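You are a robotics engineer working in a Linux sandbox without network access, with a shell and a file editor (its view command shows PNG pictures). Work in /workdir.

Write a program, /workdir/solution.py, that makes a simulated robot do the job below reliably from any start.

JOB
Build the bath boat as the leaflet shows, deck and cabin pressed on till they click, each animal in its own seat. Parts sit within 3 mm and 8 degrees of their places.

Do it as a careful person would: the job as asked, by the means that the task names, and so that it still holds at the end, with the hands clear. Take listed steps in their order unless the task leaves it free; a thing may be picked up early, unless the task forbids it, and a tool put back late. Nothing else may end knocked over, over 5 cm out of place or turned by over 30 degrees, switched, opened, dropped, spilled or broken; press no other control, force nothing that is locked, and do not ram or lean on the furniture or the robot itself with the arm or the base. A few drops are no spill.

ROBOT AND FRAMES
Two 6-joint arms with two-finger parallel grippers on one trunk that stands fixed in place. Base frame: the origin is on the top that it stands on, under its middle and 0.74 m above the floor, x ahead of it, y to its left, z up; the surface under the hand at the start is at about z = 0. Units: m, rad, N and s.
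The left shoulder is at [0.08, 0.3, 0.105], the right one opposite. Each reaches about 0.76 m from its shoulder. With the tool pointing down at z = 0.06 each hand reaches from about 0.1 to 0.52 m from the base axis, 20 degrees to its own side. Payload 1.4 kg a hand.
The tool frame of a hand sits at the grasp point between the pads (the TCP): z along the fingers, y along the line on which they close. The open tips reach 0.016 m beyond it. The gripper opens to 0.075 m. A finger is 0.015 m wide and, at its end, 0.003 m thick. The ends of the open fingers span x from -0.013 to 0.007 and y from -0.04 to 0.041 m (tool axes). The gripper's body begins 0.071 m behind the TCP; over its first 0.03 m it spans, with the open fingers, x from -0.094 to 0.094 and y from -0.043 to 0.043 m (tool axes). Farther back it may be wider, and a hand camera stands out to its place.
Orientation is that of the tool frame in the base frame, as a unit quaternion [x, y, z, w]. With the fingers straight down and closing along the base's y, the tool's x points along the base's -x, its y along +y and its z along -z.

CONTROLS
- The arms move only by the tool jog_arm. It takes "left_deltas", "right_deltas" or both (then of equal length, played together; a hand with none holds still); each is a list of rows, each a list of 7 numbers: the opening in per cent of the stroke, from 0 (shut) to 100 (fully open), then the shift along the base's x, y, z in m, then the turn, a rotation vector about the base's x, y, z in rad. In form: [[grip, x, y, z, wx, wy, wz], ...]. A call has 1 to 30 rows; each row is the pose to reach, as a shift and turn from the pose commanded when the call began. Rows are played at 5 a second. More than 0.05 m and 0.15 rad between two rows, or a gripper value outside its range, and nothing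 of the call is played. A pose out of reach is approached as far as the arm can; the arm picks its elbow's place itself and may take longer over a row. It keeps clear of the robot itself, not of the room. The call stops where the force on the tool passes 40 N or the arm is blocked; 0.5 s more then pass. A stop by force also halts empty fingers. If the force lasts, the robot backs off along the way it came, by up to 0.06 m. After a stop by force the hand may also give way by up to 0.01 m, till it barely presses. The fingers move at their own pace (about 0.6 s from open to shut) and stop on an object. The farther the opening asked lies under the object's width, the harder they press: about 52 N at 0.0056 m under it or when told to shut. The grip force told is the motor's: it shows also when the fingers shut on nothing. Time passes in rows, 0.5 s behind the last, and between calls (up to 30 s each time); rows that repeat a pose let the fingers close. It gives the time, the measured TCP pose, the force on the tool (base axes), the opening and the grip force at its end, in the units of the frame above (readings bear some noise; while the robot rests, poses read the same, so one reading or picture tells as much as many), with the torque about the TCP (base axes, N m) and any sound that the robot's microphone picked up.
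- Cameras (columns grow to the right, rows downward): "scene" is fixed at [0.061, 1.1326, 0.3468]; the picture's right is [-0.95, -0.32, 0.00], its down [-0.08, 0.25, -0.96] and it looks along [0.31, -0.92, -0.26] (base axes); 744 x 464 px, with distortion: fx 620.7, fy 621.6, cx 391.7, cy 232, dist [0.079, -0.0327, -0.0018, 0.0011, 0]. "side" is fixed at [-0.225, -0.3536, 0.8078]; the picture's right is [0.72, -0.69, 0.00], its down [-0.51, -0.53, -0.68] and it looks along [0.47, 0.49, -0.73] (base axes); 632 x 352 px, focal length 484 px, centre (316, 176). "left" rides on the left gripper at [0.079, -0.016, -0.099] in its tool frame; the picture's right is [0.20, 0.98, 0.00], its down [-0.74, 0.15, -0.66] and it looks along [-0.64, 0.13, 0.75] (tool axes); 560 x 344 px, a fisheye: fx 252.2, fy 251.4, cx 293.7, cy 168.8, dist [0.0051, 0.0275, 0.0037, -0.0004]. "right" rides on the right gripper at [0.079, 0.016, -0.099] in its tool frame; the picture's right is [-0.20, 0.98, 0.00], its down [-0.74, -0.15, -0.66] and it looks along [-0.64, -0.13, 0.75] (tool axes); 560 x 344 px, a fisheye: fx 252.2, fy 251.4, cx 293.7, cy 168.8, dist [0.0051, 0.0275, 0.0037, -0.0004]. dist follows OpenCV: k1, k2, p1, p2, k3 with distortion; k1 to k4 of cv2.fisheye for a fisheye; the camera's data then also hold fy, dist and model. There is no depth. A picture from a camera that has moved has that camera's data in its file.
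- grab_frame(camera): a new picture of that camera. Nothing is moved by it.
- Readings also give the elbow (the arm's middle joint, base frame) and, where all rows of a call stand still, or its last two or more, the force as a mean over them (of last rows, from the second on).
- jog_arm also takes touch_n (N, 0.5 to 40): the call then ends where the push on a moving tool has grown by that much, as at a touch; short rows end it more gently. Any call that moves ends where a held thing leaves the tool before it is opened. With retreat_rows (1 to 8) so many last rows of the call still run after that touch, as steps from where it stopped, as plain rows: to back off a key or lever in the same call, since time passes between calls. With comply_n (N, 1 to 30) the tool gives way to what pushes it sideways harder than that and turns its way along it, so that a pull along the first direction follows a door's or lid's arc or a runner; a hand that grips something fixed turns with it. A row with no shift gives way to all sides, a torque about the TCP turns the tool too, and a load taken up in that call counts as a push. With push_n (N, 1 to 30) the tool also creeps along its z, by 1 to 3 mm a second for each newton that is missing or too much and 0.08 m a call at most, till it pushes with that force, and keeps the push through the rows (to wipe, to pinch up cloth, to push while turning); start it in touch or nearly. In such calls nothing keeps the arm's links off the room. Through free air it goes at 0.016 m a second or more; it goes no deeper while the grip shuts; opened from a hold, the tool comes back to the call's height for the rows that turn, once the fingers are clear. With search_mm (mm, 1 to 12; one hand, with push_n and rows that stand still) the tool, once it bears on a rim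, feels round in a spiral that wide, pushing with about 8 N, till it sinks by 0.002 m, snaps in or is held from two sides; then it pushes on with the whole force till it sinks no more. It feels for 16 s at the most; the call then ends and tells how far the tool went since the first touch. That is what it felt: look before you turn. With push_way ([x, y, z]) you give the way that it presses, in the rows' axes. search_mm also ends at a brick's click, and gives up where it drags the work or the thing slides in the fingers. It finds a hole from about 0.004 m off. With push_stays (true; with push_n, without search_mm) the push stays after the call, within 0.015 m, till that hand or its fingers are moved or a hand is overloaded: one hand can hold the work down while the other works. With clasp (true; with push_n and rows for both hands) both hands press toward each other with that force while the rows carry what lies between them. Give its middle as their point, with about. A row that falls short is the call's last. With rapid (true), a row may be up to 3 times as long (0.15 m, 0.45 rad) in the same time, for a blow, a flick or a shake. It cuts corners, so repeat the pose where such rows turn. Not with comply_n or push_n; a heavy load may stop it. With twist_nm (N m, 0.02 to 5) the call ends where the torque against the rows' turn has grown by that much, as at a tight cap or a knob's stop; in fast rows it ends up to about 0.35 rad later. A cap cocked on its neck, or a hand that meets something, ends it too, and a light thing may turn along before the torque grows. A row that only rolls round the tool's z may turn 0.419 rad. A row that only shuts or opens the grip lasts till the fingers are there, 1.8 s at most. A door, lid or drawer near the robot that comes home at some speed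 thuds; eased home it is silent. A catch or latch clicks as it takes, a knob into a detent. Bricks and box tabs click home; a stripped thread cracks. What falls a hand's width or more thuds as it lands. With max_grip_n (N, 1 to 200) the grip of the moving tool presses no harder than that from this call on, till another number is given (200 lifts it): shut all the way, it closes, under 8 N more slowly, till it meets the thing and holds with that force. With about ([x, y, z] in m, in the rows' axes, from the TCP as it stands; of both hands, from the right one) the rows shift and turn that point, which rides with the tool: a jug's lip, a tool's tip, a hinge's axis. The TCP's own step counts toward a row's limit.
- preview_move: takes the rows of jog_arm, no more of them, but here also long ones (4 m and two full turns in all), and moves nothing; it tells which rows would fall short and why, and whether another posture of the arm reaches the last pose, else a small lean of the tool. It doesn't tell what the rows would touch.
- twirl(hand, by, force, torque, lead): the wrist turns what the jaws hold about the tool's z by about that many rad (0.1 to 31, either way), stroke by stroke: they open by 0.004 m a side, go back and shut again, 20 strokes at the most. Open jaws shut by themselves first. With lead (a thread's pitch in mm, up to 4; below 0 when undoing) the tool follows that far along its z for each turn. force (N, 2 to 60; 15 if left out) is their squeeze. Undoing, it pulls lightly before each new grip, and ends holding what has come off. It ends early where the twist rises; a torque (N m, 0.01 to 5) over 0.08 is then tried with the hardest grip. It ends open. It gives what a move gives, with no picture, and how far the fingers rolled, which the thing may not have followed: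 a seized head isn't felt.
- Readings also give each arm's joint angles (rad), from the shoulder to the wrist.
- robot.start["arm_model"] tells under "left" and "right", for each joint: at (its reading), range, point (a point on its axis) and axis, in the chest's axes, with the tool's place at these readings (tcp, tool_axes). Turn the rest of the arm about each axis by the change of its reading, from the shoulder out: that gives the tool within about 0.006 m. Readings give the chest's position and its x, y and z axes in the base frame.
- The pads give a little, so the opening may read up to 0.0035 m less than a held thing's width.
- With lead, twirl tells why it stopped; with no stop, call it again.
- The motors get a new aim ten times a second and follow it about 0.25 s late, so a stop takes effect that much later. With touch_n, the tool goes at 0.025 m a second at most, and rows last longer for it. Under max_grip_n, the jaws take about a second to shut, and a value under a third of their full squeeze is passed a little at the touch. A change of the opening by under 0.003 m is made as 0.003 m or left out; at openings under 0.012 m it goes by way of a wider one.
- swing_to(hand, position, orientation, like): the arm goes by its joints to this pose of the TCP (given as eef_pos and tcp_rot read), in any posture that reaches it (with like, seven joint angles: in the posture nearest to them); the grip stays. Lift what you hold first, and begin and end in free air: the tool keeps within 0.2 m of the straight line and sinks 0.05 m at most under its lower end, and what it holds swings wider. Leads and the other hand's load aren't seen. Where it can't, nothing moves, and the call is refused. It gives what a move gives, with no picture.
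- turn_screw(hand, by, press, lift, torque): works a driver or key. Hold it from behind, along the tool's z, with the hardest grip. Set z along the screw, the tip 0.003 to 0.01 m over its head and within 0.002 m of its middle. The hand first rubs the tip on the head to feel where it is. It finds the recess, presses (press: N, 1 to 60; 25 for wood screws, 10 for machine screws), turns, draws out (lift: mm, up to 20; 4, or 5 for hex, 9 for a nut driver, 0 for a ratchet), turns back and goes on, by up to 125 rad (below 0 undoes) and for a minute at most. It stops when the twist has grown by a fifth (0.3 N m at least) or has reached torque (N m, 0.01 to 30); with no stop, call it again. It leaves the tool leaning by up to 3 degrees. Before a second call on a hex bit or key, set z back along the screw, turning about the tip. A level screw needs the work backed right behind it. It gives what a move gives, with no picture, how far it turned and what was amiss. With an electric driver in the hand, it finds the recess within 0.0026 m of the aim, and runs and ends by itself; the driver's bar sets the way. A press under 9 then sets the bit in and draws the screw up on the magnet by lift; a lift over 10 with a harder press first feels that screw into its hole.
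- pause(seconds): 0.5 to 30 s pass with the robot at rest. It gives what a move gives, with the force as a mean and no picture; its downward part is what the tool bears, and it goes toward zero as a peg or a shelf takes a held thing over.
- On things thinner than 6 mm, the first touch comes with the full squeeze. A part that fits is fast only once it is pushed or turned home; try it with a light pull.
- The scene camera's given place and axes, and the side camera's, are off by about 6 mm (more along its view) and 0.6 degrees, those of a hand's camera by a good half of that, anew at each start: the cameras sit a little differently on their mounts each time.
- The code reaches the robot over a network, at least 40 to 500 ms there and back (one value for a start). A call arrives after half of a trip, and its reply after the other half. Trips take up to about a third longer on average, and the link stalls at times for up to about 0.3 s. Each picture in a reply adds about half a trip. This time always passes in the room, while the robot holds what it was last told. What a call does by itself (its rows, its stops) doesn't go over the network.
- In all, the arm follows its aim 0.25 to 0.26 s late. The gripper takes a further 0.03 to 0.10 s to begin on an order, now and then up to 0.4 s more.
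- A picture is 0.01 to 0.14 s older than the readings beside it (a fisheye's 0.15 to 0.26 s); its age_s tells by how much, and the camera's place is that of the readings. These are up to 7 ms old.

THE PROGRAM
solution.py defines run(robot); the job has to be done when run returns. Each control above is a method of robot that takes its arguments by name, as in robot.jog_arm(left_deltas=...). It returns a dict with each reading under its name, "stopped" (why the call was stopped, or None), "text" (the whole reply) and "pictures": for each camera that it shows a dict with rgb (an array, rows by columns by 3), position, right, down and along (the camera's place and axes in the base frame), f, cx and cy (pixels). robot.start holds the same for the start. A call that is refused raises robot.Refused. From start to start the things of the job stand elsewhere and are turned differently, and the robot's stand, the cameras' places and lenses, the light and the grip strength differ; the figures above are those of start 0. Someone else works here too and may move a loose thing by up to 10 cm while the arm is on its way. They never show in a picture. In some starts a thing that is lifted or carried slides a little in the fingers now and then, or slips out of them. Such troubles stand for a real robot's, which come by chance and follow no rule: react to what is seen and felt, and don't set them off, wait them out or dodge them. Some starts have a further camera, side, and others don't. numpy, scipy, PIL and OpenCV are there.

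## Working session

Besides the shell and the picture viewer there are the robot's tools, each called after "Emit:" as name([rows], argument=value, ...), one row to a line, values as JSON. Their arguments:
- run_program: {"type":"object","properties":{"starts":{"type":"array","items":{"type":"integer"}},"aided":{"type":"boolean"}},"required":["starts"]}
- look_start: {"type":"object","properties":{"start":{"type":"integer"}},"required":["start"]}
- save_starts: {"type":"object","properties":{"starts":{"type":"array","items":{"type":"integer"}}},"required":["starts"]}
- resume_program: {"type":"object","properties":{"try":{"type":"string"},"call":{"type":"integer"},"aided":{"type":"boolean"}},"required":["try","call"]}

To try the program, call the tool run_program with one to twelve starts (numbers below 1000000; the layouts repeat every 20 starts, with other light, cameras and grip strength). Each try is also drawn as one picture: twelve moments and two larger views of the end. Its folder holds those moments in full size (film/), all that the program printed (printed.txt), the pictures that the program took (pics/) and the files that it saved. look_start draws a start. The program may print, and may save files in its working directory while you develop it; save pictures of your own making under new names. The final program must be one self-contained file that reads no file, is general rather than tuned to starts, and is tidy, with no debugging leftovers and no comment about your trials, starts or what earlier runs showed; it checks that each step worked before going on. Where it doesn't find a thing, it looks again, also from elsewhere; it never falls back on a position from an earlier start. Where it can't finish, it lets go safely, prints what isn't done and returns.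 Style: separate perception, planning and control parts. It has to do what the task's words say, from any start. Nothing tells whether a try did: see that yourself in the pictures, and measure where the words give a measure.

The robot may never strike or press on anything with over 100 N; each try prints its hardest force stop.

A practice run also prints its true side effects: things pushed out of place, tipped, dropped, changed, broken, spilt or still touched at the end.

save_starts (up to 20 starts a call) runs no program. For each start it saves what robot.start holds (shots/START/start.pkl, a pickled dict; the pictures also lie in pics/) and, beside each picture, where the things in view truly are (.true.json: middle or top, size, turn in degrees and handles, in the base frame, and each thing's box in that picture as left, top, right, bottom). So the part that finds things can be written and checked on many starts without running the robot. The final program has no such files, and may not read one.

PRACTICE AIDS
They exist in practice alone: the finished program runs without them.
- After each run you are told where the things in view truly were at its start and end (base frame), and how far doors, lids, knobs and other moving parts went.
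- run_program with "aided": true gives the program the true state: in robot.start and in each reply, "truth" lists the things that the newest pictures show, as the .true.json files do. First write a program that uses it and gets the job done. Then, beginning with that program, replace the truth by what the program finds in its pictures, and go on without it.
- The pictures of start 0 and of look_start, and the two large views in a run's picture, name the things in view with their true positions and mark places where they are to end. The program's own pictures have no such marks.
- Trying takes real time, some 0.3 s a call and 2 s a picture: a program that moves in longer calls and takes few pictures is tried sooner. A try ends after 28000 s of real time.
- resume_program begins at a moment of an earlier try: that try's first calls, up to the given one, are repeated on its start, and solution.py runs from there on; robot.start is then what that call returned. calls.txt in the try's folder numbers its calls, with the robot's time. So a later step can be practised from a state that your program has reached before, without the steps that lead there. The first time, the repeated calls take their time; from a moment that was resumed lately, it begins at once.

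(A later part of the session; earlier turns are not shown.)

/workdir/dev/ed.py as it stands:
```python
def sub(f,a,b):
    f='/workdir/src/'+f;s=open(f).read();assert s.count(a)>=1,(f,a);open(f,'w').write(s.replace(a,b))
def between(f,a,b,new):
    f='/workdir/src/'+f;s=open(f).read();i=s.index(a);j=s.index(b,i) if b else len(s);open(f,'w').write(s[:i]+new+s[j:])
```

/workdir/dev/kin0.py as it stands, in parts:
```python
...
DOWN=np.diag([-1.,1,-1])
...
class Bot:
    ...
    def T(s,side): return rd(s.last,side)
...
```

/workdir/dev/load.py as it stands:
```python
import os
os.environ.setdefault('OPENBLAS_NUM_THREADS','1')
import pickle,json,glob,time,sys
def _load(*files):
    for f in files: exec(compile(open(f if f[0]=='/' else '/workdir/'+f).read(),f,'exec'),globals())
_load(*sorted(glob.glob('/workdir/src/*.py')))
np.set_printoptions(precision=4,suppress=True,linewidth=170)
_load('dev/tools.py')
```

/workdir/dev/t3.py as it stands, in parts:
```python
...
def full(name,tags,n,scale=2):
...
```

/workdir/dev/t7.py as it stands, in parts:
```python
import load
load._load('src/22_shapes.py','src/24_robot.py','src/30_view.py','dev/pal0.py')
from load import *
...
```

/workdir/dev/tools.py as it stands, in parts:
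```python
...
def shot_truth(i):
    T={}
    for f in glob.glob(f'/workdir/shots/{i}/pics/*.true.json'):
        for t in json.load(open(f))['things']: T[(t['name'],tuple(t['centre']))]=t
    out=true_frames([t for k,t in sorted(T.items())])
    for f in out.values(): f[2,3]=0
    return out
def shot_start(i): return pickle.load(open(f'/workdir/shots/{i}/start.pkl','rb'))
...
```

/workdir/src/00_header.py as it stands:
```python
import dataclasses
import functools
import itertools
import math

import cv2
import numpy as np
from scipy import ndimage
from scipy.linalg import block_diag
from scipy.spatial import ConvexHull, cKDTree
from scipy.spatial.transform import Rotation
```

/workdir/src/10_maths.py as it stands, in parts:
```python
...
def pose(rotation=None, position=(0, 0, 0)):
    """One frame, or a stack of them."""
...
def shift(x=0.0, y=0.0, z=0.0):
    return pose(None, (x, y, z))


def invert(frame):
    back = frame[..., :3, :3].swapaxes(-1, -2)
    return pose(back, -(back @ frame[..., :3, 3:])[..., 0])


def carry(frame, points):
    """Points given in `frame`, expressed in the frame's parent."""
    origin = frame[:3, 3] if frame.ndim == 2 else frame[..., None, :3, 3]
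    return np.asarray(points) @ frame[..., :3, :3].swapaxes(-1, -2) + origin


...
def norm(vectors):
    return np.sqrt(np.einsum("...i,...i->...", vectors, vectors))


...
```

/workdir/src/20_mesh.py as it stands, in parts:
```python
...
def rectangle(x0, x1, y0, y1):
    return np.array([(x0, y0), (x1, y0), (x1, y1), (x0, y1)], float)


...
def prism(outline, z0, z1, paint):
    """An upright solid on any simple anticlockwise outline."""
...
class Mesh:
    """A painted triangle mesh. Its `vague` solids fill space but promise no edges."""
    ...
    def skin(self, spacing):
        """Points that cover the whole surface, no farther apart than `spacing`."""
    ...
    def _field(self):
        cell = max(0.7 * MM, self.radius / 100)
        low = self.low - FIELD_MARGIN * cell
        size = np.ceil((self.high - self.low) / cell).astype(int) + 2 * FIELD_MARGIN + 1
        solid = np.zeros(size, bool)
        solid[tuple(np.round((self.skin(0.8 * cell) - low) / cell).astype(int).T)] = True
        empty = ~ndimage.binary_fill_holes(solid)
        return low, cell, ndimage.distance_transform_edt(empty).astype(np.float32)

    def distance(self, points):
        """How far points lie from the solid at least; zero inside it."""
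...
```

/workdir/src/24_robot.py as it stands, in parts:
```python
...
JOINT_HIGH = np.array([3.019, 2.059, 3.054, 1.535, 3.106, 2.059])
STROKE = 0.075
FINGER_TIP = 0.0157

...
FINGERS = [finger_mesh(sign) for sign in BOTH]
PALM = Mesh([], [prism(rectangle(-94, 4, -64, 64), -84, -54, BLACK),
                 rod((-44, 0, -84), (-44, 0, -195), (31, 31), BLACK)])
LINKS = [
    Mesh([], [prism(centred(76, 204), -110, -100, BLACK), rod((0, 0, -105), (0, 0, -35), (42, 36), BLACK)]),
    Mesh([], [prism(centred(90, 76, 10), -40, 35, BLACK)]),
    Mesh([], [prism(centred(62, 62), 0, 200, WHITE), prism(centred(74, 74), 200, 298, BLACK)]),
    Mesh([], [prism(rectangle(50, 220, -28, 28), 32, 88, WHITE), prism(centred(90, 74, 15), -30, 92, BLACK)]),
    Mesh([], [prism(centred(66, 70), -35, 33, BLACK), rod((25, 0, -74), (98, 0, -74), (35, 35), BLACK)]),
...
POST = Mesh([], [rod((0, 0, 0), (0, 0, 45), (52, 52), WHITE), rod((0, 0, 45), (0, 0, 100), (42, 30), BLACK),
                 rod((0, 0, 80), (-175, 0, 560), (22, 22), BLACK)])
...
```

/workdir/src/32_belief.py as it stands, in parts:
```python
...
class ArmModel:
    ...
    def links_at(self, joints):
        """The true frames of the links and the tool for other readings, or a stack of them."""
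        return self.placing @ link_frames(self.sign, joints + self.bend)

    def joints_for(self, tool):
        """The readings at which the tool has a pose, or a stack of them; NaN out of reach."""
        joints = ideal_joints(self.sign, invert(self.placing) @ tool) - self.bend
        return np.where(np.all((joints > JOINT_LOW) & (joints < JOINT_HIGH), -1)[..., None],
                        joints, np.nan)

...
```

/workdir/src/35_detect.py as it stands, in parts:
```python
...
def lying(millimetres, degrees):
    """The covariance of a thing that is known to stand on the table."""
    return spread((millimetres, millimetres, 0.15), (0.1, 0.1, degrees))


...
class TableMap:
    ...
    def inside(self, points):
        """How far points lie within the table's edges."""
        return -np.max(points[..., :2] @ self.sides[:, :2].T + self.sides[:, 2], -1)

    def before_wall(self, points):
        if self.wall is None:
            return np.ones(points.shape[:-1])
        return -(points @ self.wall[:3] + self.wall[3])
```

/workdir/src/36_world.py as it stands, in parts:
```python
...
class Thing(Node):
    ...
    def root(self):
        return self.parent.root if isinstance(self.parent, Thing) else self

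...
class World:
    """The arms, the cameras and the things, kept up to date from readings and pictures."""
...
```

View /workdir/dev/v/a.png

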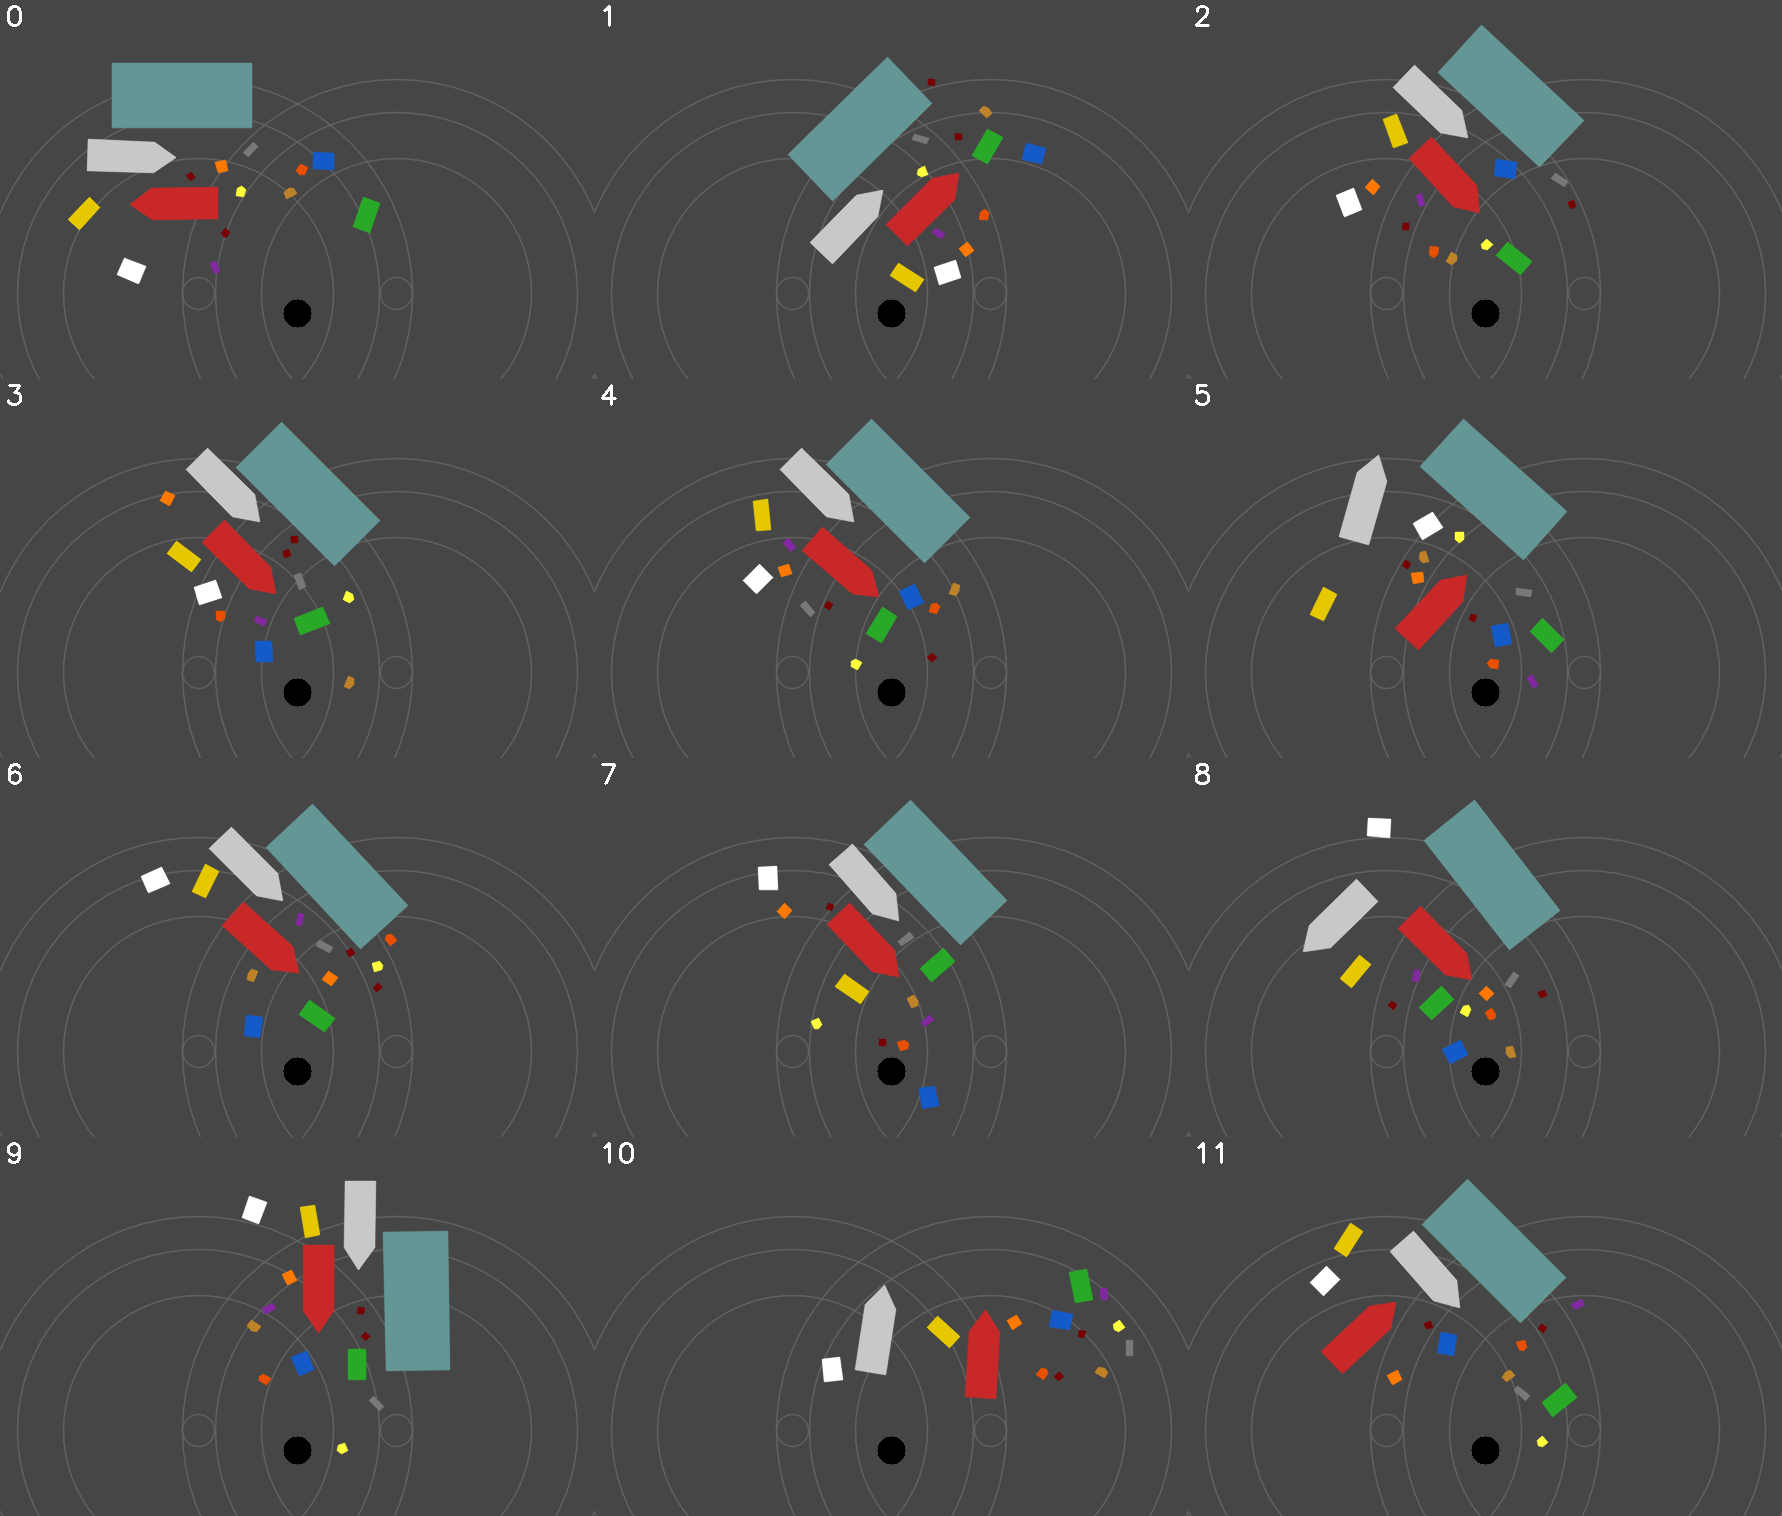

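View /workdir/dev/v/b.png

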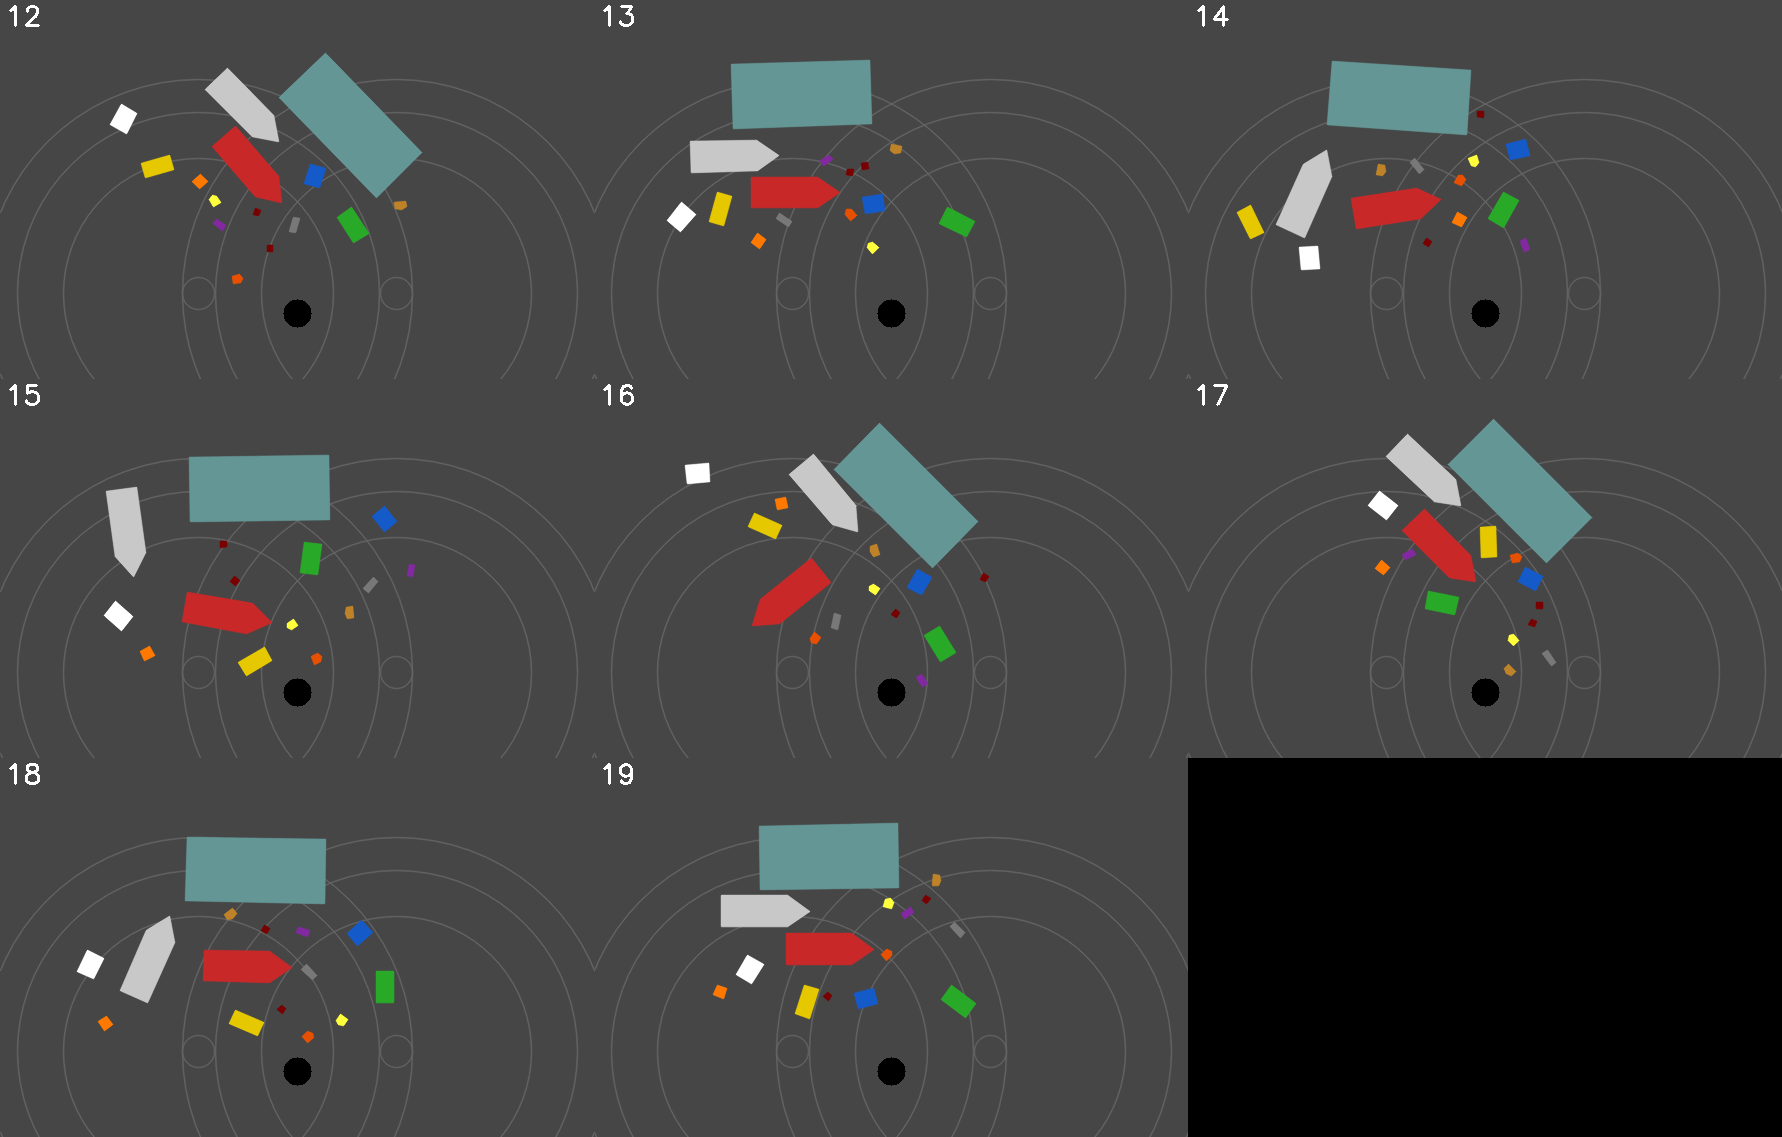

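```bash
cd /workdir/src; cat > 40_room.py <<'EOF'
# ======================================================================================
# Planning: clearance and paths
# ======================================================================================


def probes_on(mesh, spacing, margin, chosen=lambda points: slice(None)):
    """Small balls (x, y, z, radius) that cover a mesh. Spacing and margin are in mm."""
    points = mesh.skin(spacing * MM / 2)
    points = points[chosen(points)]
    first = np.unique((points / (spacing * MM)).round() + 0.0, axis=0, return_index=True)[1]
    return np.c_[points[first], np.full(len(first), margin * MM)]


def beads(start, end, radius):
    count = int(norm(np.subtract(end, start)) / radius) + 2
    return np.c_[np.linspace(start, end, count), np.full(count, radius)] * MM


LINK_PROBES = {2: beads((0, 0, 60), (0, 0, 264), 58),
               3: np.r_[beads((0, 0, 10), (20, 0, 50), 62), beads((70, 0, 60), (245, 0, 60), 52)],
               4: np.r_[beads((0, 0, 0), (0, 0, -70), 54), beads((40, 0, -74), (85, 0, -74), 50)]}
FINGER_PROBES = [np.r_[probes_on(mesh, 3, 0, lambda points: points[:, 2] > 0),
                       probes_on(mesh, 6, 1, lambda points: np.abs(points[:, 2] + 0.013) < 0.013),
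                       probes_on(mesh, 11, 3, lambda points: points[:, 2] < -0.026)] for mesh in FINGERS]
PALM_PROBES = probes_on(PALM, 22, 7)
TALLEST_PART = 0.075
JOINT_PACE = np.array([0.4, 0.4, 0.3, 0.2, 0.17, 0.08])  # about how far (m) each joint moves the hand


def finger_probes(width):
    return np.concatenate([probes + [0, sign * width / 2, 0, 0] for probes, sign in zip(FINGER_PROBES, BOTH)])


def hand_probes(arm, width):
    camera = beads((-10, -16 * arm.sign, -112), (87, -16 * arm.sign, -108), 19)
    return np.r_[finger_probes(width), PALM_PROBES, camera]


@functools.lru_cache(32)
def load_probes(mesh):
    return probes_on(mesh, 3 + mesh.radius / MM / 15, 1)


def gaps_to(mesh, frame, points, radii, within=0.03):
    """For each set of balls, the least gap to a body, which may have a frame for each set."""
    centre = carry(frame, mesh.middle[None])
    near = norm(points - centre) < mesh.radius + radii + within
    gaps = np.full(near.shape, within)
    if near.any():
        back = invert(frame)
        local = carry(back, points[near]) if frame.ndim == 2 else carry(back, points)[near]
        gaps[near] = mesh.distance(local) - np.broadcast_to(radii, near.shape)[near]
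    return gaps.min(-1)


class Room:
    """What one arm has to keep clear of, with its fingers open by `width` and perhaps a load."""

    def __init__(self, world, arm, width, load=None, without=(), floor=0.0):
        self.arm, self.table, self.floor = arm, world.table, floor
        self.hand = hand_probes(arm, width)
        if load is not None:
            mesh, in_tool = load
            self.hand = np.r_[self.hand, np.c_[carry(in_tool, load_probes(mesh)[:, :3]), load_probes(mesh)[:, 3]]]
        self.bodies = [(thing.mesh, thing.frame, 0.025 * (thing is world.leaflet))
                       for thing in world.things if thing not in without and thing.root.parent is not arm]
        self.bodies += [(guess.mesh, guess.frame, 0.005) for guess in world.guesses if guess.evidence > 0.8]
        self.bodies += [(POST, np.eye(4), 0.005)]
        for other in world.arms.values():
            if other is not arm:
                self.bodies += [(mesh, frame, 0.015) for mesh, frame in zip(LINKS, other.links)]
                self.bodies += [(HAND_SPACE, other.frame, 0.01)]

    def clearance(self, joints):
        """The least gap, up to 3 cm, between the arm and all else for each row of joint readings."""
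        return np.concatenate([self._clearance(joints[k:k + 200]) for k in range(0, len(joints), 200)] or [[]])

    def _clearance(self, joints):
        links = self.arm.links_at(joints)
        hand = carry(links[:, 6], self.hand[:, :3])
        points = np.concatenate([hand] + [carry(links[:, k], probes[:, :3])
                                          for k, probes in LINK_PROBES.items()], 1)
        radii = np.concatenate([self.hand, *LINK_PROBES.values()])[:, 3]
        gaps = [np.min(points[..., 2] - radii, 1) - self.floor,
                np.min(self.table.before_wall(points) - radii, 1) - 0.02]
        low, high = points.min((0, 1)) - 0.12, points.max((0, 1)) + 0.12
        for mesh, frame, margin in self.bodies:
            middle = carry(frame, mesh.middle)
            if norm(middle - np.clip(middle, low, high)) < mesh.radius:
                gaps.append(gaps_to(mesh, frame, points, radii + margin))
        gaps += [gaps_to(LINKS[k], links[:, k], hand, self.hand[:, 3] + 0.004) for k in range(4)]
        return np.min(gaps, 0)

    def route(self, start, goal, margin=0.012):
        """Joint waypoints of a short path that keeps its distance from things, or None."""
        ends = np.array([start, goal])
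        spare = np.minimum(self.clearance(ends), margin) - 0.003
        nodes = np.r_[ends, detours(start, goal)]
        nodes = nodes[np.r_[True, True, self.clearance(nodes[2:]) > margin]]
        lengths = norm((nodes[:, None] - nodes) * JOINT_PACE) + 0.01
        checked = np.zeros(lengths.shape, bool)
        for _ in range(400):
            before = dijkstra(lengths, indices=1, return_predecessors=True)[1]
            if before[0] < 0:
                return None
            path = [0]
            while path[-1] != 1:
                path.append(before[path[-1]])
            leg = next((leg for leg in zip(path, path[1:]) if not checked[leg]), None)
            if leg is None:
                return nodes[path]
            joints = np.linspace(*nodes[list(leg)], int(lengths[leg] / 0.01) + 2)
            needed = np.minimum(margin, np.min(spare + 0.15 * norm((joints[:, None] - ends) * JOINT_PACE), 1))
            checked[leg] = checked[leg[::-1]] = True
            if np.any(self.clearance(joints) < needed):
                lengths[leg] = lengths[leg[::-1]] = 0
        return None


def detours(start, goal, count=70):
    """Postures to go by: along the straight way, but raised, drawn in or turned."""
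    share = np.clip(RANDOM.uniform(-0.5, 1.5, (count, 1)), 0, 1)
    size = np.linspace(0.1, 1, count)[:, None]
    raised = RANDOM.random((count, 1)) * [0, -0.5, -0.5, 0.7, 0, 0]
    drawn_in = RANDOM.random((count, 1)) ** 2 * [0, -1, 1, 0, 0, 0]
    turned = RANDOM.standard_normal((count, 6)) * [0.15, 0, 0, 0.25, 0.2, 0.5] * size
    return np.clip(start + share * (goal - start) + size * (raised + drawn_in + turned), SAFE_LOW, SAFE_HIGH)
EOF
cd ../dev; python3 - <<'EOF'
from ed import *
sub('00_header.py','from scipy.spatial import C','from scipy.sparse.csgraph import dijkstra\nfrom scipy.spatial import C')
sub('24_robot.py','STROKE = 0.075\n','SAFE_LOW = np.array([-2.5, -1.0, 0.55, -1.43, 0.4, -1.95])\nSAFE_HIGH = np.array([2.5, 1.95, 2.85, 1.47, 2.75, 1.95])\nSTROKE = 0.075\n')
sub('24_robot.py','LINKS = [','HAND_SPACE = Mesh([], [prism(rectangle(-94, 100, -64, 64), -125, -50, BLACK), *PALM.vague,\n                       prism(rectangle(-65, 8, -64, 64), -50, 16, BLACK)])\nLINKS = [')
EOF
cat > t20.py <<'EOF'
from load import *
print([len(p) for p in FINGER_PROBES],len(PALM_PROBES),{d.name:len(load_probes(d.mesh)) for d in STEPS})
s=shot_start(13);w=World(s);T=shot_truth(13)
for n,f in T.items():
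    t=w.leaflet if n=='leaflet' else w.parts[n];t.put(None,f,lying(1,1));t.found=True
a=w.arms['left'];r=Room(w,a,.075)
t=time.time();print(r.clearance(a.joints[None]),time.time()-t)
for k in range(4):
    q=np.linspace(a.joints,a.joints+[.8,0,0,0,0,0],200)
    t=time.time();c=r.clearance(q);print(time.time()-t)
print(c[::20])
g=a.joints+[.9,0,.5,-.4,0,0];t=time.time();print(r.route(a.joints,g),time.time()-t)
EOF
python3 t20.py
```

```text
[240, 241] 131 {'hull': 347, 'ballast': 166, 'wheel': 409, 'deck': 353, 'hood': 314, 'cabin': 252, 'roof': 379, 'aft funnel': 192, 'fore funnel': 192, 'mast': 103, 'lifebuoy': 172, 'lion': 259, 'giraffe': 216, 'fox': 205}
[0.0106] 1.0533044338226318
0.0698387622833252
0.06761479377746582
0.07136201858520508
0.08366894721984863
[0.0106 0.0106 0.0106 0.0106 0.0106 0.0106 0.0106 0.0106 0.0106 0.0106]
None 1.158160924911499
```

```bash
cd /workdir/dev; python3 - <<'EOF'
from ed import *
sub('40_room.py','''        gaps += [gaps_to(LINKS[k], links[:, k], hand, self.hand[:, 3] + 0.004) for k in range(4)]
''','''        front = self.hand[:, 2] > -0.13
        gaps += [gaps_to(LINKS[k], links[:, k], hand[:, front], self.hand[front, 3]) for k in range(4)]
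''')
EOF
python3 t20.py
cd ../src; cat > 42_grasps.py <<'EOF'
# ======================================================================================
# Planning: grasps
# ======================================================================================


@dataclasses.dataclass
class Pinch:
    """Two opposite faces of a part that the pads can hold. Lengths are in mm."""

    at: tuple  # the point between the pads
    width: float
    ways: tuple  # the headings (degrees) of the line along which the fingers may close
    depths: tuple  # how far the fingertips may go past that point, the best first
    cost: float = 0.0


ACROSS, ALONG, ANY_WAY = (90, 270), (0, 180), tuple(range(0, 360, 15))
ANIMAL_PINCHES = [Pinch((0, 0, 15), 23.6, ANY_WAY, (5, 2)), Pinch((0, 0, 35.7), 24.1, ANY_WAY, (7,), 1.5)]
FUNNEL_PINCHES = [Pinch((0, 0, 29), 18.5, ANY_WAY, (10, 5)), Pinch((0, 0, 16), 17.5, ANY_WAY, (5,), 0.3)]
PINCHES = {
    "hull": [Pinch((9.1, 0, 8), 24.5, ACROSS, (2.5,)), Pinch((9.1, 0, 8), 50, ALONG, (2.5,), 0.3)],
    "ballast": [Pinch((0, 0, 11), 17, ACROSS, (3, 1), 0.1), Pinch((0, 0, 11), 43.2, ALONG, (3, 1), 0.4)],
    "wheel": [Pinch((0, 0, 37), 42, ACROSS, (6, 3))]
    + [Pinch((0, s * 31, 22.5), 11.8, ALONG, (6,), 1.0) for s in BOTH],
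    "deck": [Pinch((-22, 0, 15), 39.4, ACROSS, (4,)), Pinch((-38.2, 0, 15), 51.6, ALONG, (4,), 0.4)]
    + [Pinch((x, y, 13), 30.6, ANY_WAY, (2.5,), 1.2 + x / 50) for x, y in SEATS.values()],
    "hood": [Pinch((0, y, 9), 51.8, ALONG, (6, 3), abs(y) / 30) for y in (0, -25, 25)],
    "cabin": [Pinch((0, 0, 24), 47.8, ACROSS, (8, 3)), Pinch((0, 0, 24), 59.8, ALONG, (8, 3), 0.2)],
    "roof": [Pinch((x, 0, 8.7), 53.6, ACROSS, (5,), abs(x) / 20) for x in (0, -20, 20)]
    + [Pinch((0, y, 8.7), 67.8, ALONG, (5,), 0.6 + abs(y) / 20) for y in (0, -15, 15)]
    + [Pinch((s * 22.1, 0, 18), 9.6, ANY_WAY, (5, 2), 1.5) for s in BOTH],
    "aft funnel": FUNNEL_PINCHES,
    "fore funnel": FUNNEL_PINCHES,
    "mast": [Pinch((0, 0, 8), 17.6, ANY_WAY, (4,)), Pinch((0, 0, 43), 6.8, ANY_WAY, (6,), 0.2),
             Pinch((0, 0, 28), 6.8, ANY_WAY, (6,), 0.2)],
    "lifebuoy": [Pinch((0, 0, 5), 31.6, ANY_WAY, (3, 1.5, 0))],
    "lion": ANIMAL_PINCHES,
    "giraffe": ANIMAL_PINCHES[:1] + [Pinch((0, 0, 57.6), 24.1, ANY_WAY, (7,), 1.5)],
    "fox": ANIMAL_PINCHES,
}
PICK_SLACK, RELEASE_SLACK = 0.011, 0.005  # how much wider than a part the fingers open


class Grasps:
    """All the ways to hold a part: tool poses in its frame, with their widths and costs.

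    Grasps that the part's symmetry makes alike share a family.
    """

    def __init__(self, design):
        tools, widths, costs, kinds = [], [], [], []
        for number, pinch in enumerate(PINCHES[design.name]):
            for way, lean, depth in itertools.product(pinch.ways, range(-180, 180, 10), pinch.depths):
                tool = pose(rot_z((way - 90) * DEG) @ rot_y(lean * DEG) @ DOWN, np.array(pinch.at) * MM)
                tools.append(tool @ shift(z=depth * MM - FINGER_TIP))
                widths.append(pinch.width * MM)
                costs.append(pinch.cost + 0.06 * (pinch.depths[0] - depth))
                on_axis = not any(pinch.at[:2])
                kinds.append((number, lean, depth, way % (360 // (design.turns or 360) if on_axis else 360)))
        tools, widths = np.array(tools), np.array(widths)
        fitting = np.zeros(len(tools), bool)
        for width in np.unique(widths):
            same, probes = widths == width, np.r_[finger_probes(width + 3 * MM), PALM_PROBES]
            fitting[same] = design.mesh.distance(carry(tools[same], probes[:, :3])).min(1) > 0.1 * MM
        self.tools, self.widths, self.costs = tools[fitting], widths[fitting], np.array(costs)[fitting]
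        self.families = np.unique(np.array(kinds)[fitting], axis=0, return_inverse=True)[1].ravel()


grasps_of = functools.cache(Grasps)
EOF
cd ../dev; cat > t21.py <<'EOF'
from load import *
for d in STEPS:
    t=time.time();g=grasps_of(d);up=g.tools[:,2,2]<-.99
    print(d.name,len(g.tools),len(set(g.families)),'%.1f'%(time.time()-t),[(round(w/MM,1),int(np.sum(up&(g.widths==w))),int(np.sum(g.widths==w))) for w in np.unique(g.widths)])
EOF
python3 t21.py
```

```text
[240, 241] 131 {'hull': 347, 'ballast': 166, 'wheel': 409, 'deck': 353, 'hood': 314, 'cabin': 252, 'roof': 379, 'aft funnel': 192, 'fore funnel': 192, 'mast': 103, 'lifebuoy': 172, 'lion': 259, 'giraffe': 216, 'fox': 205}
[0.03] 0.8470869064331055
0.08293747901916504
0.07903814315795898
0.07899785041809082
0.0768580436706543
[0.03 0.03 0.03 0.03 0.03 0.03 0.03 0.03 0.03 0.03]
[[ 0.009   0.4387  1.3392  1.3746  1.559   0.014 ]
 [ 0.5317  0.3065  1.5711  1.2685  1.5604 -0.0033]
 [ 0.909   0.4387  1.8392  0.9746  1.559   0.014 ]] 1.0820250511169434
hull 4 4 0.1 [(np.float64(24.5), 2, 2), (np.float64(50.0), 2, 2)]
ballast 288 144 0.0 [(np.float64(17.0), 4, 144), (np.float64(43.2), 4, 144)]
wheel 127 94 0.2 [(np.float64(11.8), 2, 60), (np.float64(42.0), 4, 67)]
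deck 4 4 0.4 [(np.float64(39.4), 2, 2), (np.float64(51.6), 2, 2)]
hood 412 340 0.1 [(np.float64(51.8), 12, 412)]
cabin 288 144 0.1 [(np.float64(47.8), 4, 144), (np.float64(59.8), 4, 144)]
roof 1435 1363 0.5 [(np.float64(9.6), 96, 1003), (np.float64(53.6), 6, 216), (np.float64(67.8), 6, 216)]
aft funnel 2592 108 0.2 [(np.float64(17.5), 24, 864), (np.float64(18.5), 48, 1728)]
fore funnel 2592 108 0.2 [(np.float64(17.5), 24, 864), (np.float64(18.5), 48, 1728)]
mast 1431 1431 0.3 [(np.float64(6.8), 16, 605), (np.float64(17.6), 20, 826)]
lifebuoy 2592 108 0.2 [(np.float64(31.6), 72, 2592)]
lion 1483 1483 0.3 [(np.float64(23.6), 18, 1306), (np.float64(24.1), 7, 177)]
giraffe 1665 1665 0.3 [(np.float64(23.6), 31, 1583), (np.float64(24.1), 1, 82)]
fox 1998 1998 0.2 [(np.float64(23.6), 32, 1522), (np.float64(24.1), 13, 476)]
```

```bash
cd /workdir/dev; python3 - <<'EOF'
from ed import *
sub('20_mesh.py','self.radius / 100)','self.radius / 140)')
between('42_grasps.py','class Grasps:','grasps_of =','''class Grasps:
    """All the ways to hold a part: tool poses in its frame, with their widths and costs.

    Grasps that the part's symmetry makes alike share a family.
    """

    def __init__(self, design):
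        tools, widths, costs, kinds = [], [], [], []
        for number, pinch in enumerate(PINCHES[design.name]):
            period = 360 if any(pinch.at[:2]) else 360 // (design.turns or 360)
            for way, lean, depth in itertools.product(pinch.ways, range(-180, 180, 10), pinch.depths):
                turn = rot_z((way - 90) * DEG) @ rot_y(lean * DEG) @ DOWN
                lowest = min(turn[2, 2] * depth - 6 * abs(turn[2, 0]), -depth)
                at = (pinch.at - UP * (lowest + depth)) * MM
                tools.append(pose(turn, at) @ shift(z=depth * MM - FINGER_TIP))
                widths.append(pinch.width * MM)
                costs.append(pinch.cost + 0.06 * (pinch.depths[0] - depth))
                kinds.append((number, lean, depth, way % period))
        tools, widths = np.array(tools), np.array(widths)
        fitting = np.zeros(len(tools), bool)
        for width in np.unique(widths):
            same, probes = widths == width, np.r_[finger_probes(width + 4 * MM), PALM_PROBES]
            fitting[same] = design.mesh.distance(carry(tools[same], probes[:, :3])).min(1) > 0
        self.tools, self.widths, self.costs = tools[fitting], widths[fitting], np.array(costs)[fitting]
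        self.families = np.unique(np.array(kinds)[fitting], axis=0, return_inverse=True)[1].ravel()
        points = carry(invert(self.tools), load_probes(design.mesh)[:, :3])
        ahead = (np.abs(points[..., 0] + 0.005) < 0.03) & (np.abs(points[..., 1]) < self.widths[:, None] / 2 + 0.02)
        self.standoffs = FINGER_TIP + 0.012 - np.where(ahead, points[..., 2], 0.01).min(1)


''')
EOF
python3 t21.py
cd ../src; cat > 44_hops.py <<'EOF'
# ======================================================================================
# Planning: how a part gets to its seat
# ======================================================================================

LIFT = 0.012  # how far a part is raised from the table, or stays above its entry, in transit
HOP_COST = 2.0


def seat_of(world, part):
    return world.parts[part.design.base].frame @ shift(*np.array(part.design.seat) * MM)


def raised(frames, height):
    return shift(z=height) @ frames


def backed(tools, distance):
    return pose(tools[..., :3, :3], tools[..., :3, 3] - tools[..., :3, 2] * np.asarray(distance)[..., None])


def strain(joints):
    """How awkward postures are; infinite for those that are out of bounds."""
    room = np.minimum(joints - SAFE_LOW, SAFE_HIGH - joints)
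    cost = np.sum(np.maximum(1 - room / [0.3, 0.3, 0.35, 0.1, 0.4, 0.3], 0) ** 2, -1)
    cost += 0.05 * joints[..., 5] ** 2 + 0.3 * (joints[..., 4] - np.pi / 2) ** 2
    return np.where(np.all(room > 0, -1), cost, np.inf)


class Station:
    """A place where a part is picked up or put down, and what each grasp would cost there."""

    def __init__(self, world, part, frame, lift=LIFT, slack=PICK_SLACK, care=1.0):
        self.world, self.part, self.frame = world, part, frame
        self.lift, self.slack, self.care = lift, slack, care
        self.grasps = grasps_of(part.design)

    def postures(self, arm, chosen):
        """The joints at the grasp, at the lift and at the standoff, for a frame or a stack of them."""
        tools = self.frame[..., None, :, :] @ self.grasps.tools[chosen]
        return arm.joints_for(np.array([tools, raised(tools, self.lift), backed(tools, self.grasps.standoffs[chosen])]))

    def reach_costs(self, arm, chosen):
        upward = (self.frame[..., None, 2:3, :3] @ self.grasps.tools[chosen, :3, 2:3])[..., 0, 0]
        return strain(self.postures(arm, chosen)).max(0) + 2.5 * self.care * (1 + upward)

    def costs(self, arm, chosen=None):
        """The cost of every grasp, or of the chosen ones, with all that stands around."""
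        costs = np.full(len(self.grasps.tools), np.inf)
        chosen = np.arange(len(costs)) if chosen is None else chosen
        costs[chosen] = self.reach_costs(arm, chosen)
        for width in np.unique(self.grasps.widths[np.isfinite(costs)]):
            same = np.flatnonzero(np.isfinite(costs) & (self.grasps.widths == width))
            room = Room(self.world, arm, min(width + self.slack, STROKE), without=[self.part, *self.world.arms.values()])
            for postures in self.postures(arm, same):
                open_still = np.isfinite(costs[same])
                gaps = room.clearance(postures[open_still])
                costs[same[open_still]] += np.where(gaps > 0.6 * MM, np.maximum(1 - gaps / (5 * MM), 0) ** 2 / 2, np.inf)
        return costs


def seat_station(world, part):
    return Station(world, part, seat_of(world, part), part.design.entry * MM + LIFT, RELEASE_SLACK, care=2.0)


@dataclasses.dataclass
class Hop:
    """One pick and place. The two grasps differ by a turn of the part that changes nothing."""

    arm: ArmModel
    pick: int
    place: int
    site: np.ndarray  # where the part is put on the table, or None for its seat
    cost: float


def best_hop(grasps, arm, pick_costs, place_costs, site=None):
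    least = np.full(grasps.families.max() + 1, np.inf)
    np.minimum.at(least, grasps.families, place_costs)
    totals = pick_costs + least[grasps.families] + grasps.costs
    pick = np.argmin(totals)
    place = np.argmin(np.where(grasps.families == grasps.families[pick], place_costs, np.inf))
    return Hop(arm, pick, place, site, totals[pick])


def free_sites(world, part, spacing=0.03):
    """Upright poses on the table that leave room around a part, and how cramped each is."""
    x, y = np.meshgrid(np.arange(-0.1, 0.6, spacing), np.arange(-0.7, 0.7, spacing))
    spots = np.c_[x.ravel(), y.ravel(), np.zeros(x.size)]
    spots = spots[world.table.inside(spots) > 0.06]
    turns = np.arange(0, 360 // (part.design.turns or 360), 30) * DEG
    sites = pose(rot_z(turns), spots[:, None]).reshape(-1, 4, 4)
    outline = part.mesh.corners * [1, 1, 0] + UP * 0.006
    outline = outline[np.unique(np.argmax(outline @ rot_z(np.arange(16) * np.pi / 8)[:, 0].T, 0))]
    outline = np.concatenate([np.linspace(a, outline.mean(0), 3) for a in outline])
    points = carry(sites, outline)
    bodies = [(thing.mesh, thing.frame) for thing in world.things if thing is not part]
    bodies += [(LINKS[0], arm.links[0]) for arm in world.arms.values()] + [(POST, np.eye(4))]
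    gaps = np.min([gaps_to(*body, points, 0, 0.07) for body in bodies] + [world.table.inside(points).min(1) - 0.02], 0)
    return sites[gaps > 0.022], (0.07 - gaps[gaps > 0.022]) * 15


def kindred(grasps, costs, most=25):
    """The grasps of the families that cost least."""
    order = np.argsort(costs + grasps.costs)[:np.isfinite(costs).sum()]
    families = list(dict.fromkeys(grasps.families[order]))
    families = families[:most // 2] + families[most // 2::max(2 * len(families) // most, 1)]
    return np.flatnonzero(np.isin(grasps.families, families))


def plan_hop(world, part):
    """The next hop on the cheapest way to a part's seat, straight or by way of the table."""
    grasps, arms = grasps_of(part.design), world.arms.values()
    picks = {arm: Station(world, part, part.frame).costs(arm) for arm in arms}
    seats = {arm: seat_station(world, part).costs(arm) for arm in arms}
    best = min((best_hop(grasps, arm, picks[arm], seats[arm]) for arm in arms), key=lambda hop: hop.cost)
    least = sum(min(np.min(costs[arm] + grasps.costs) for arm in arms) for costs in (picks, seats))
    if best.cost <= least + HOP_COST:
        return best if np.isfinite(best.cost) else None
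    sites, crowding = free_sites(world, part)
    ends = [{arm: (costs[arm], kindred(grasps, costs[arm])) for arm in arms} for costs in (picks, seats)]
    hopes = HOP_COST + crowding + sum(hopes_at(Station(world, part, sites), end) for end in ends)
    for k in np.argsort(hopes)[:12]:
        if hopes[k] >= best.cost:
            break
        station = Station(world, part, sites[k])
        there, onward = (min((best_hop(grasps, arm, costs, station.costs(arm, chosen), sites[k])
                              for arm, (costs, chosen) in end.items()), key=lambda hop: hop.cost) for end in ends)
        there.cost += onward.cost + HOP_COST + crowding[k]
        best = min(best, there, key=lambda hop: hop.cost)
    return best if np.isfinite(best.cost) else None


def hopes_at(stations, end):
    """For a stack of sites, the least that a hop between each and one end can cost."""
    grasps, hopes = stations.grasps, np.full(len(stations.frame), np.inf)
    for arm, (costs, chosen) in end.items():
        for family in np.unique(grasps.families[chosen]):
            members = np.flatnonzero(grasps.families == family)
            here = stations.reach_costs(arm, members).min(1)
            hopes = np.minimum(hopes, here + np.min(costs[members] + grasps.costs[members]))
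    return hopes
EOF
cd ../dev; python3 - <<'EOF'
from ed import *
sub('40_room.py','if other is not arm:','if other is not arm and other not in without:')
EOF
cat >> tools.py <<'EOF'
def true_world(i):
    s=shot_start(i);w=World(s);T=shot_truth(i)
    for n,f in T.items():
        t=w.leaflet if n=='leaflet' else w.parts[n];t.put(None,f,lying(1,1));t.found=True
    pts=np.array([f[:2,3] for n,f in T.items()]+[(0.06,.3),(0.06,-.3),(0,0)])
    pts=(pts[:,None]+rot_z(np.arange(8)*np.pi/4)[:,:2,0]*.08).reshape(-1,2)
    w.table.sides=ConvexHull(pts).equations
    if 'leaflet' in T:
        n=T['leaflet'][:3,0];w.table.wall=np.r_[n,-n@T['leaflet'][:3,3]-.11]
    return w
def hop_text(w,p,h):
    if h is None: return 'NONE'
    g=grasps_of(p.design);t=p.frame@g.tools[h.pick]
    return '%s w%.0f tilt%.0f r%.2f c%.1f%s'%(h.arm.side[0],g.widths[h.pick]/MM,np.degrees(np.arccos(-t[2,2])),norm(t[:2,3]-h.arm.foot[:2,3]),h.cost,'' if h.site is None else ' via(%.2f,%.2f)'%tuple(h.site[:2,3]))
EOF
cat > t22.py <<'EOF'
from load import *
for i in map(int,sys.argv[1:]):
    w=true_world(i);print('== layout',i,[round(float(norm(w.parts['hull'].frame[:2,3]-a.foot[:2,3])),2) for a in w.arms.values()])
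    for d in STEPS[1:]:
        p=w.parts[d.name];out=[];t=time.time()
        if not p.found: print(d.name,'not in truth')
        for k in range(4 if p.found else 0):
            h=plan_hop(w,p);out.append(hop_text(w,p,h))
            if h is None or h.site is None: break
            p.put(None,h.site,lying(1,1))
        p.put(w.parts[d.base],shift(*np.array(d.seat)*MM),lying(1,1));p.found=True
        print('%-12s %.1fs '%(d.name,time.time()-t),' | '.join(out),flush=True)
EOF
python3 t22.py 13 18
```

```text
hull 28 28 0.4 [(np.float64(24.5), 2, 18), (np.float64(50.0), 2, 10)]
ballast 288 144 0.0 [(np.float64(17.0), 4, 144), (np.float64(43.2), 4, 144)]
wheel 142 101 0.2 [(np.float64(11.8), 2, 60), (np.float64(42.0), 4, 82)]
deck 937 937 0.7 [(np.float64(30.6), 72, 880), (np.float64(39.4), 2, 27), (np.float64(51.6), 2, 30)]
hood 412 340 0.1 [(np.float64(51.8), 12, 412)]
cabin 288 144 0.1 [(np.float64(47.8), 4, 144), (np.float64(59.8), 4, 144)]
roof 1814 1742 0.6 [(np.float64(9.6), 96, 1382), (np.float64(53.6), 6, 216), (np.float64(67.8), 6, 216)]
aft funnel 2592 108 0.3 [(np.float64(17.5), 24, 864), (np.float64(18.5), 48, 1728)]
fore funnel 2592 108 0.2 [(np.float64(17.5), 24, 864), (np.float64(18.5), 48, 1728)]
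mast 1461 1461 0.3 [(np.float64(6.8), 16, 637), (np.float64(17.6), 20, 824)]
lifebuoy 2592 108 0.3 [(np.float64(31.6), 72, 2592)]
lion 1496 1496 0.4 [(np.float64(23.6), 19, 1269), (np.float64(24.1), 7, 227)]
giraffe 1783 1783 0.4 [(np.float64(23.6), 35, 1601), (np.float64(24.1), 5, 182)]
fox 2009 2009 0.4 [(np.float64(23.6), 35, 1510), (np.float64(24.1), 14, 499)]
== layout 13 [0.3, 0.66]
ballast      4.9s  l w17 tilt10 r0.21 c0.5
wheel        0.3s  l w42 tilt0 r0.33 c0.1
deck         1.3s  l w39 tilt0 r0.45 c0.2
hood         0.3s  l w52 tilt30 r0.54 c1.4
cabin        0.2s  l w48 tilt0 r0.36 c0.1
roof         1.8s  l w54 tilt0 r0.40 c0.2
aft funnel   1.5s  l w18 tilt0 r0.40 c0.1
fore funnel  1.5s  l w18 tilt0 r0.44 c0.1
mast         0.6s  l w7 tilt20 r0.41 c1.0
lifebuoy     1.5s  l w32 tilt0 r0.18 c0.2
lion         0.4s  l w24 tilt30 r0.53 c1.2
giraffe      1.0s  l w24 tilt10 r0.28 c0.8
fox          1.1s  l w24 tilt10 r0.29 c0.7
== layout 18 [0.29, 0.51]
ballast      0.2s  l w17 tilt0 r0.41 c0.4
wheel        0.1s  l w42 tilt0 r0.17 c0.1
deck         1.1s  l w39 tilt0 r0.30 c0.1
hood         0.8s  r w52 tilt0 r0.19 c2.4 via(0.26,-0.07) | l w52 tilt0 r0.42 c0.2
cabin        0.1s  r w48 tilt30 r0.37 c1.8
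roof         1.7s  l w54 tilt0 r0.41 c0.2
aft funnel   1.8s  l w18 tilt0 r0.28 c0.0
fore funnel  1.2s  l w18 tilt0 r0.41 c0.0
mast         0.4s  l w7 tilt20 r0.48 c0.8
lifebuoy     1.4s  l w32 tilt0 r0.29 c0.2
lion         0.4s  l w24 tilt30 r0.41 c2.7
giraffe      0.7s  l w24 tilt10 r0.44 c0.6
fox          0.8s  l w24 tilt0 r0.33 c0.3
```

```bash
cd /workdir/dev; (python3 t22.py 0 1 2 3 4 5 6 7 8 > t22a.out &  python3 t22.py 9 10 11 12 14 15 16 17 19 > t22b.out; wait); cat t22a.out t22b.out | awk '/==/ || /NONE/ || /not in/ || /c([3-9]|[1-9][0-9])\./'
```

```text
== layout 0 [0.27, 0.72]
== layout 1 [0.49, 0.32]
fore funnel  0.9s  NONE
== layout 2 [0.39, 0.53]
ballast      0.1s  l w43 tilt40 r0.62 c3.2
== layout 3 [0.35, 0.56]
== layout 4 [0.35, 0.53]
== layout 5 [0.24, 0.48]
== layout 6 [0.38, 0.51]
fox          1.8s  r w24 tilt50 r0.32 c5.5 via(0.11,0.08) | l w24 tilt30 r0.22 c1.2
== layout 7 [0.39, 0.48]
== layout 8 [0.35, 0.53]
roof         1.0s  l w68 tilt50 r0.66 c3.8
== layout 9 [0.56, 0.48]
wheel        0.3s  NONE
hood         0.1s  NONE
roof         2.9s  l w54 tilt50 r0.65 c6.7 via(0.23,-0.13) | r w54 tilt30 r0.23 c1.2
mast         1.3s  l w7 tilt50 r0.41 c3.1
giraffe      1.9s  l w24 tilt10 r0.44 c3.0 via(0.32,0.14) | r w24 tilt20 r0.50 c0.9
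== layout 10 [0.62, 0.22]
mast         1.4s  r w18 tilt20 r0.52 c3.0 via(0.44,-0.49) | r w7 tilt10 r0.42 c0.5
== layout 11 [0.3, 0.73]
wheel        0.2s  l w42 tilt40 r0.58 c3.3
mast         0.2s  NONE
== layout 12 [0.4, 0.57]
== layout 14 [0.26, 0.62]
fore funnel  1.4s  r w18 tilt50 r0.61 c3.5
== layout 15 [0.19, 0.54]
mast         1.5s  r w18 tilt0 r0.31 c3.1 via(0.29,-0.07) | l w7 tilt20 r0.43 c0.9
== layout 16 [0.22, 0.65]
roof         1.3s  l w68 tilt50 r0.65 c4.0
== layout 17 [0.4, 0.55]
mast         2.0s  l w18 tilt10 r0.36 c3.1 via(0.23,0.17) | l w7 tilt20 r0.20 c0.9
== layout 19 [0.32, 0.57]
```

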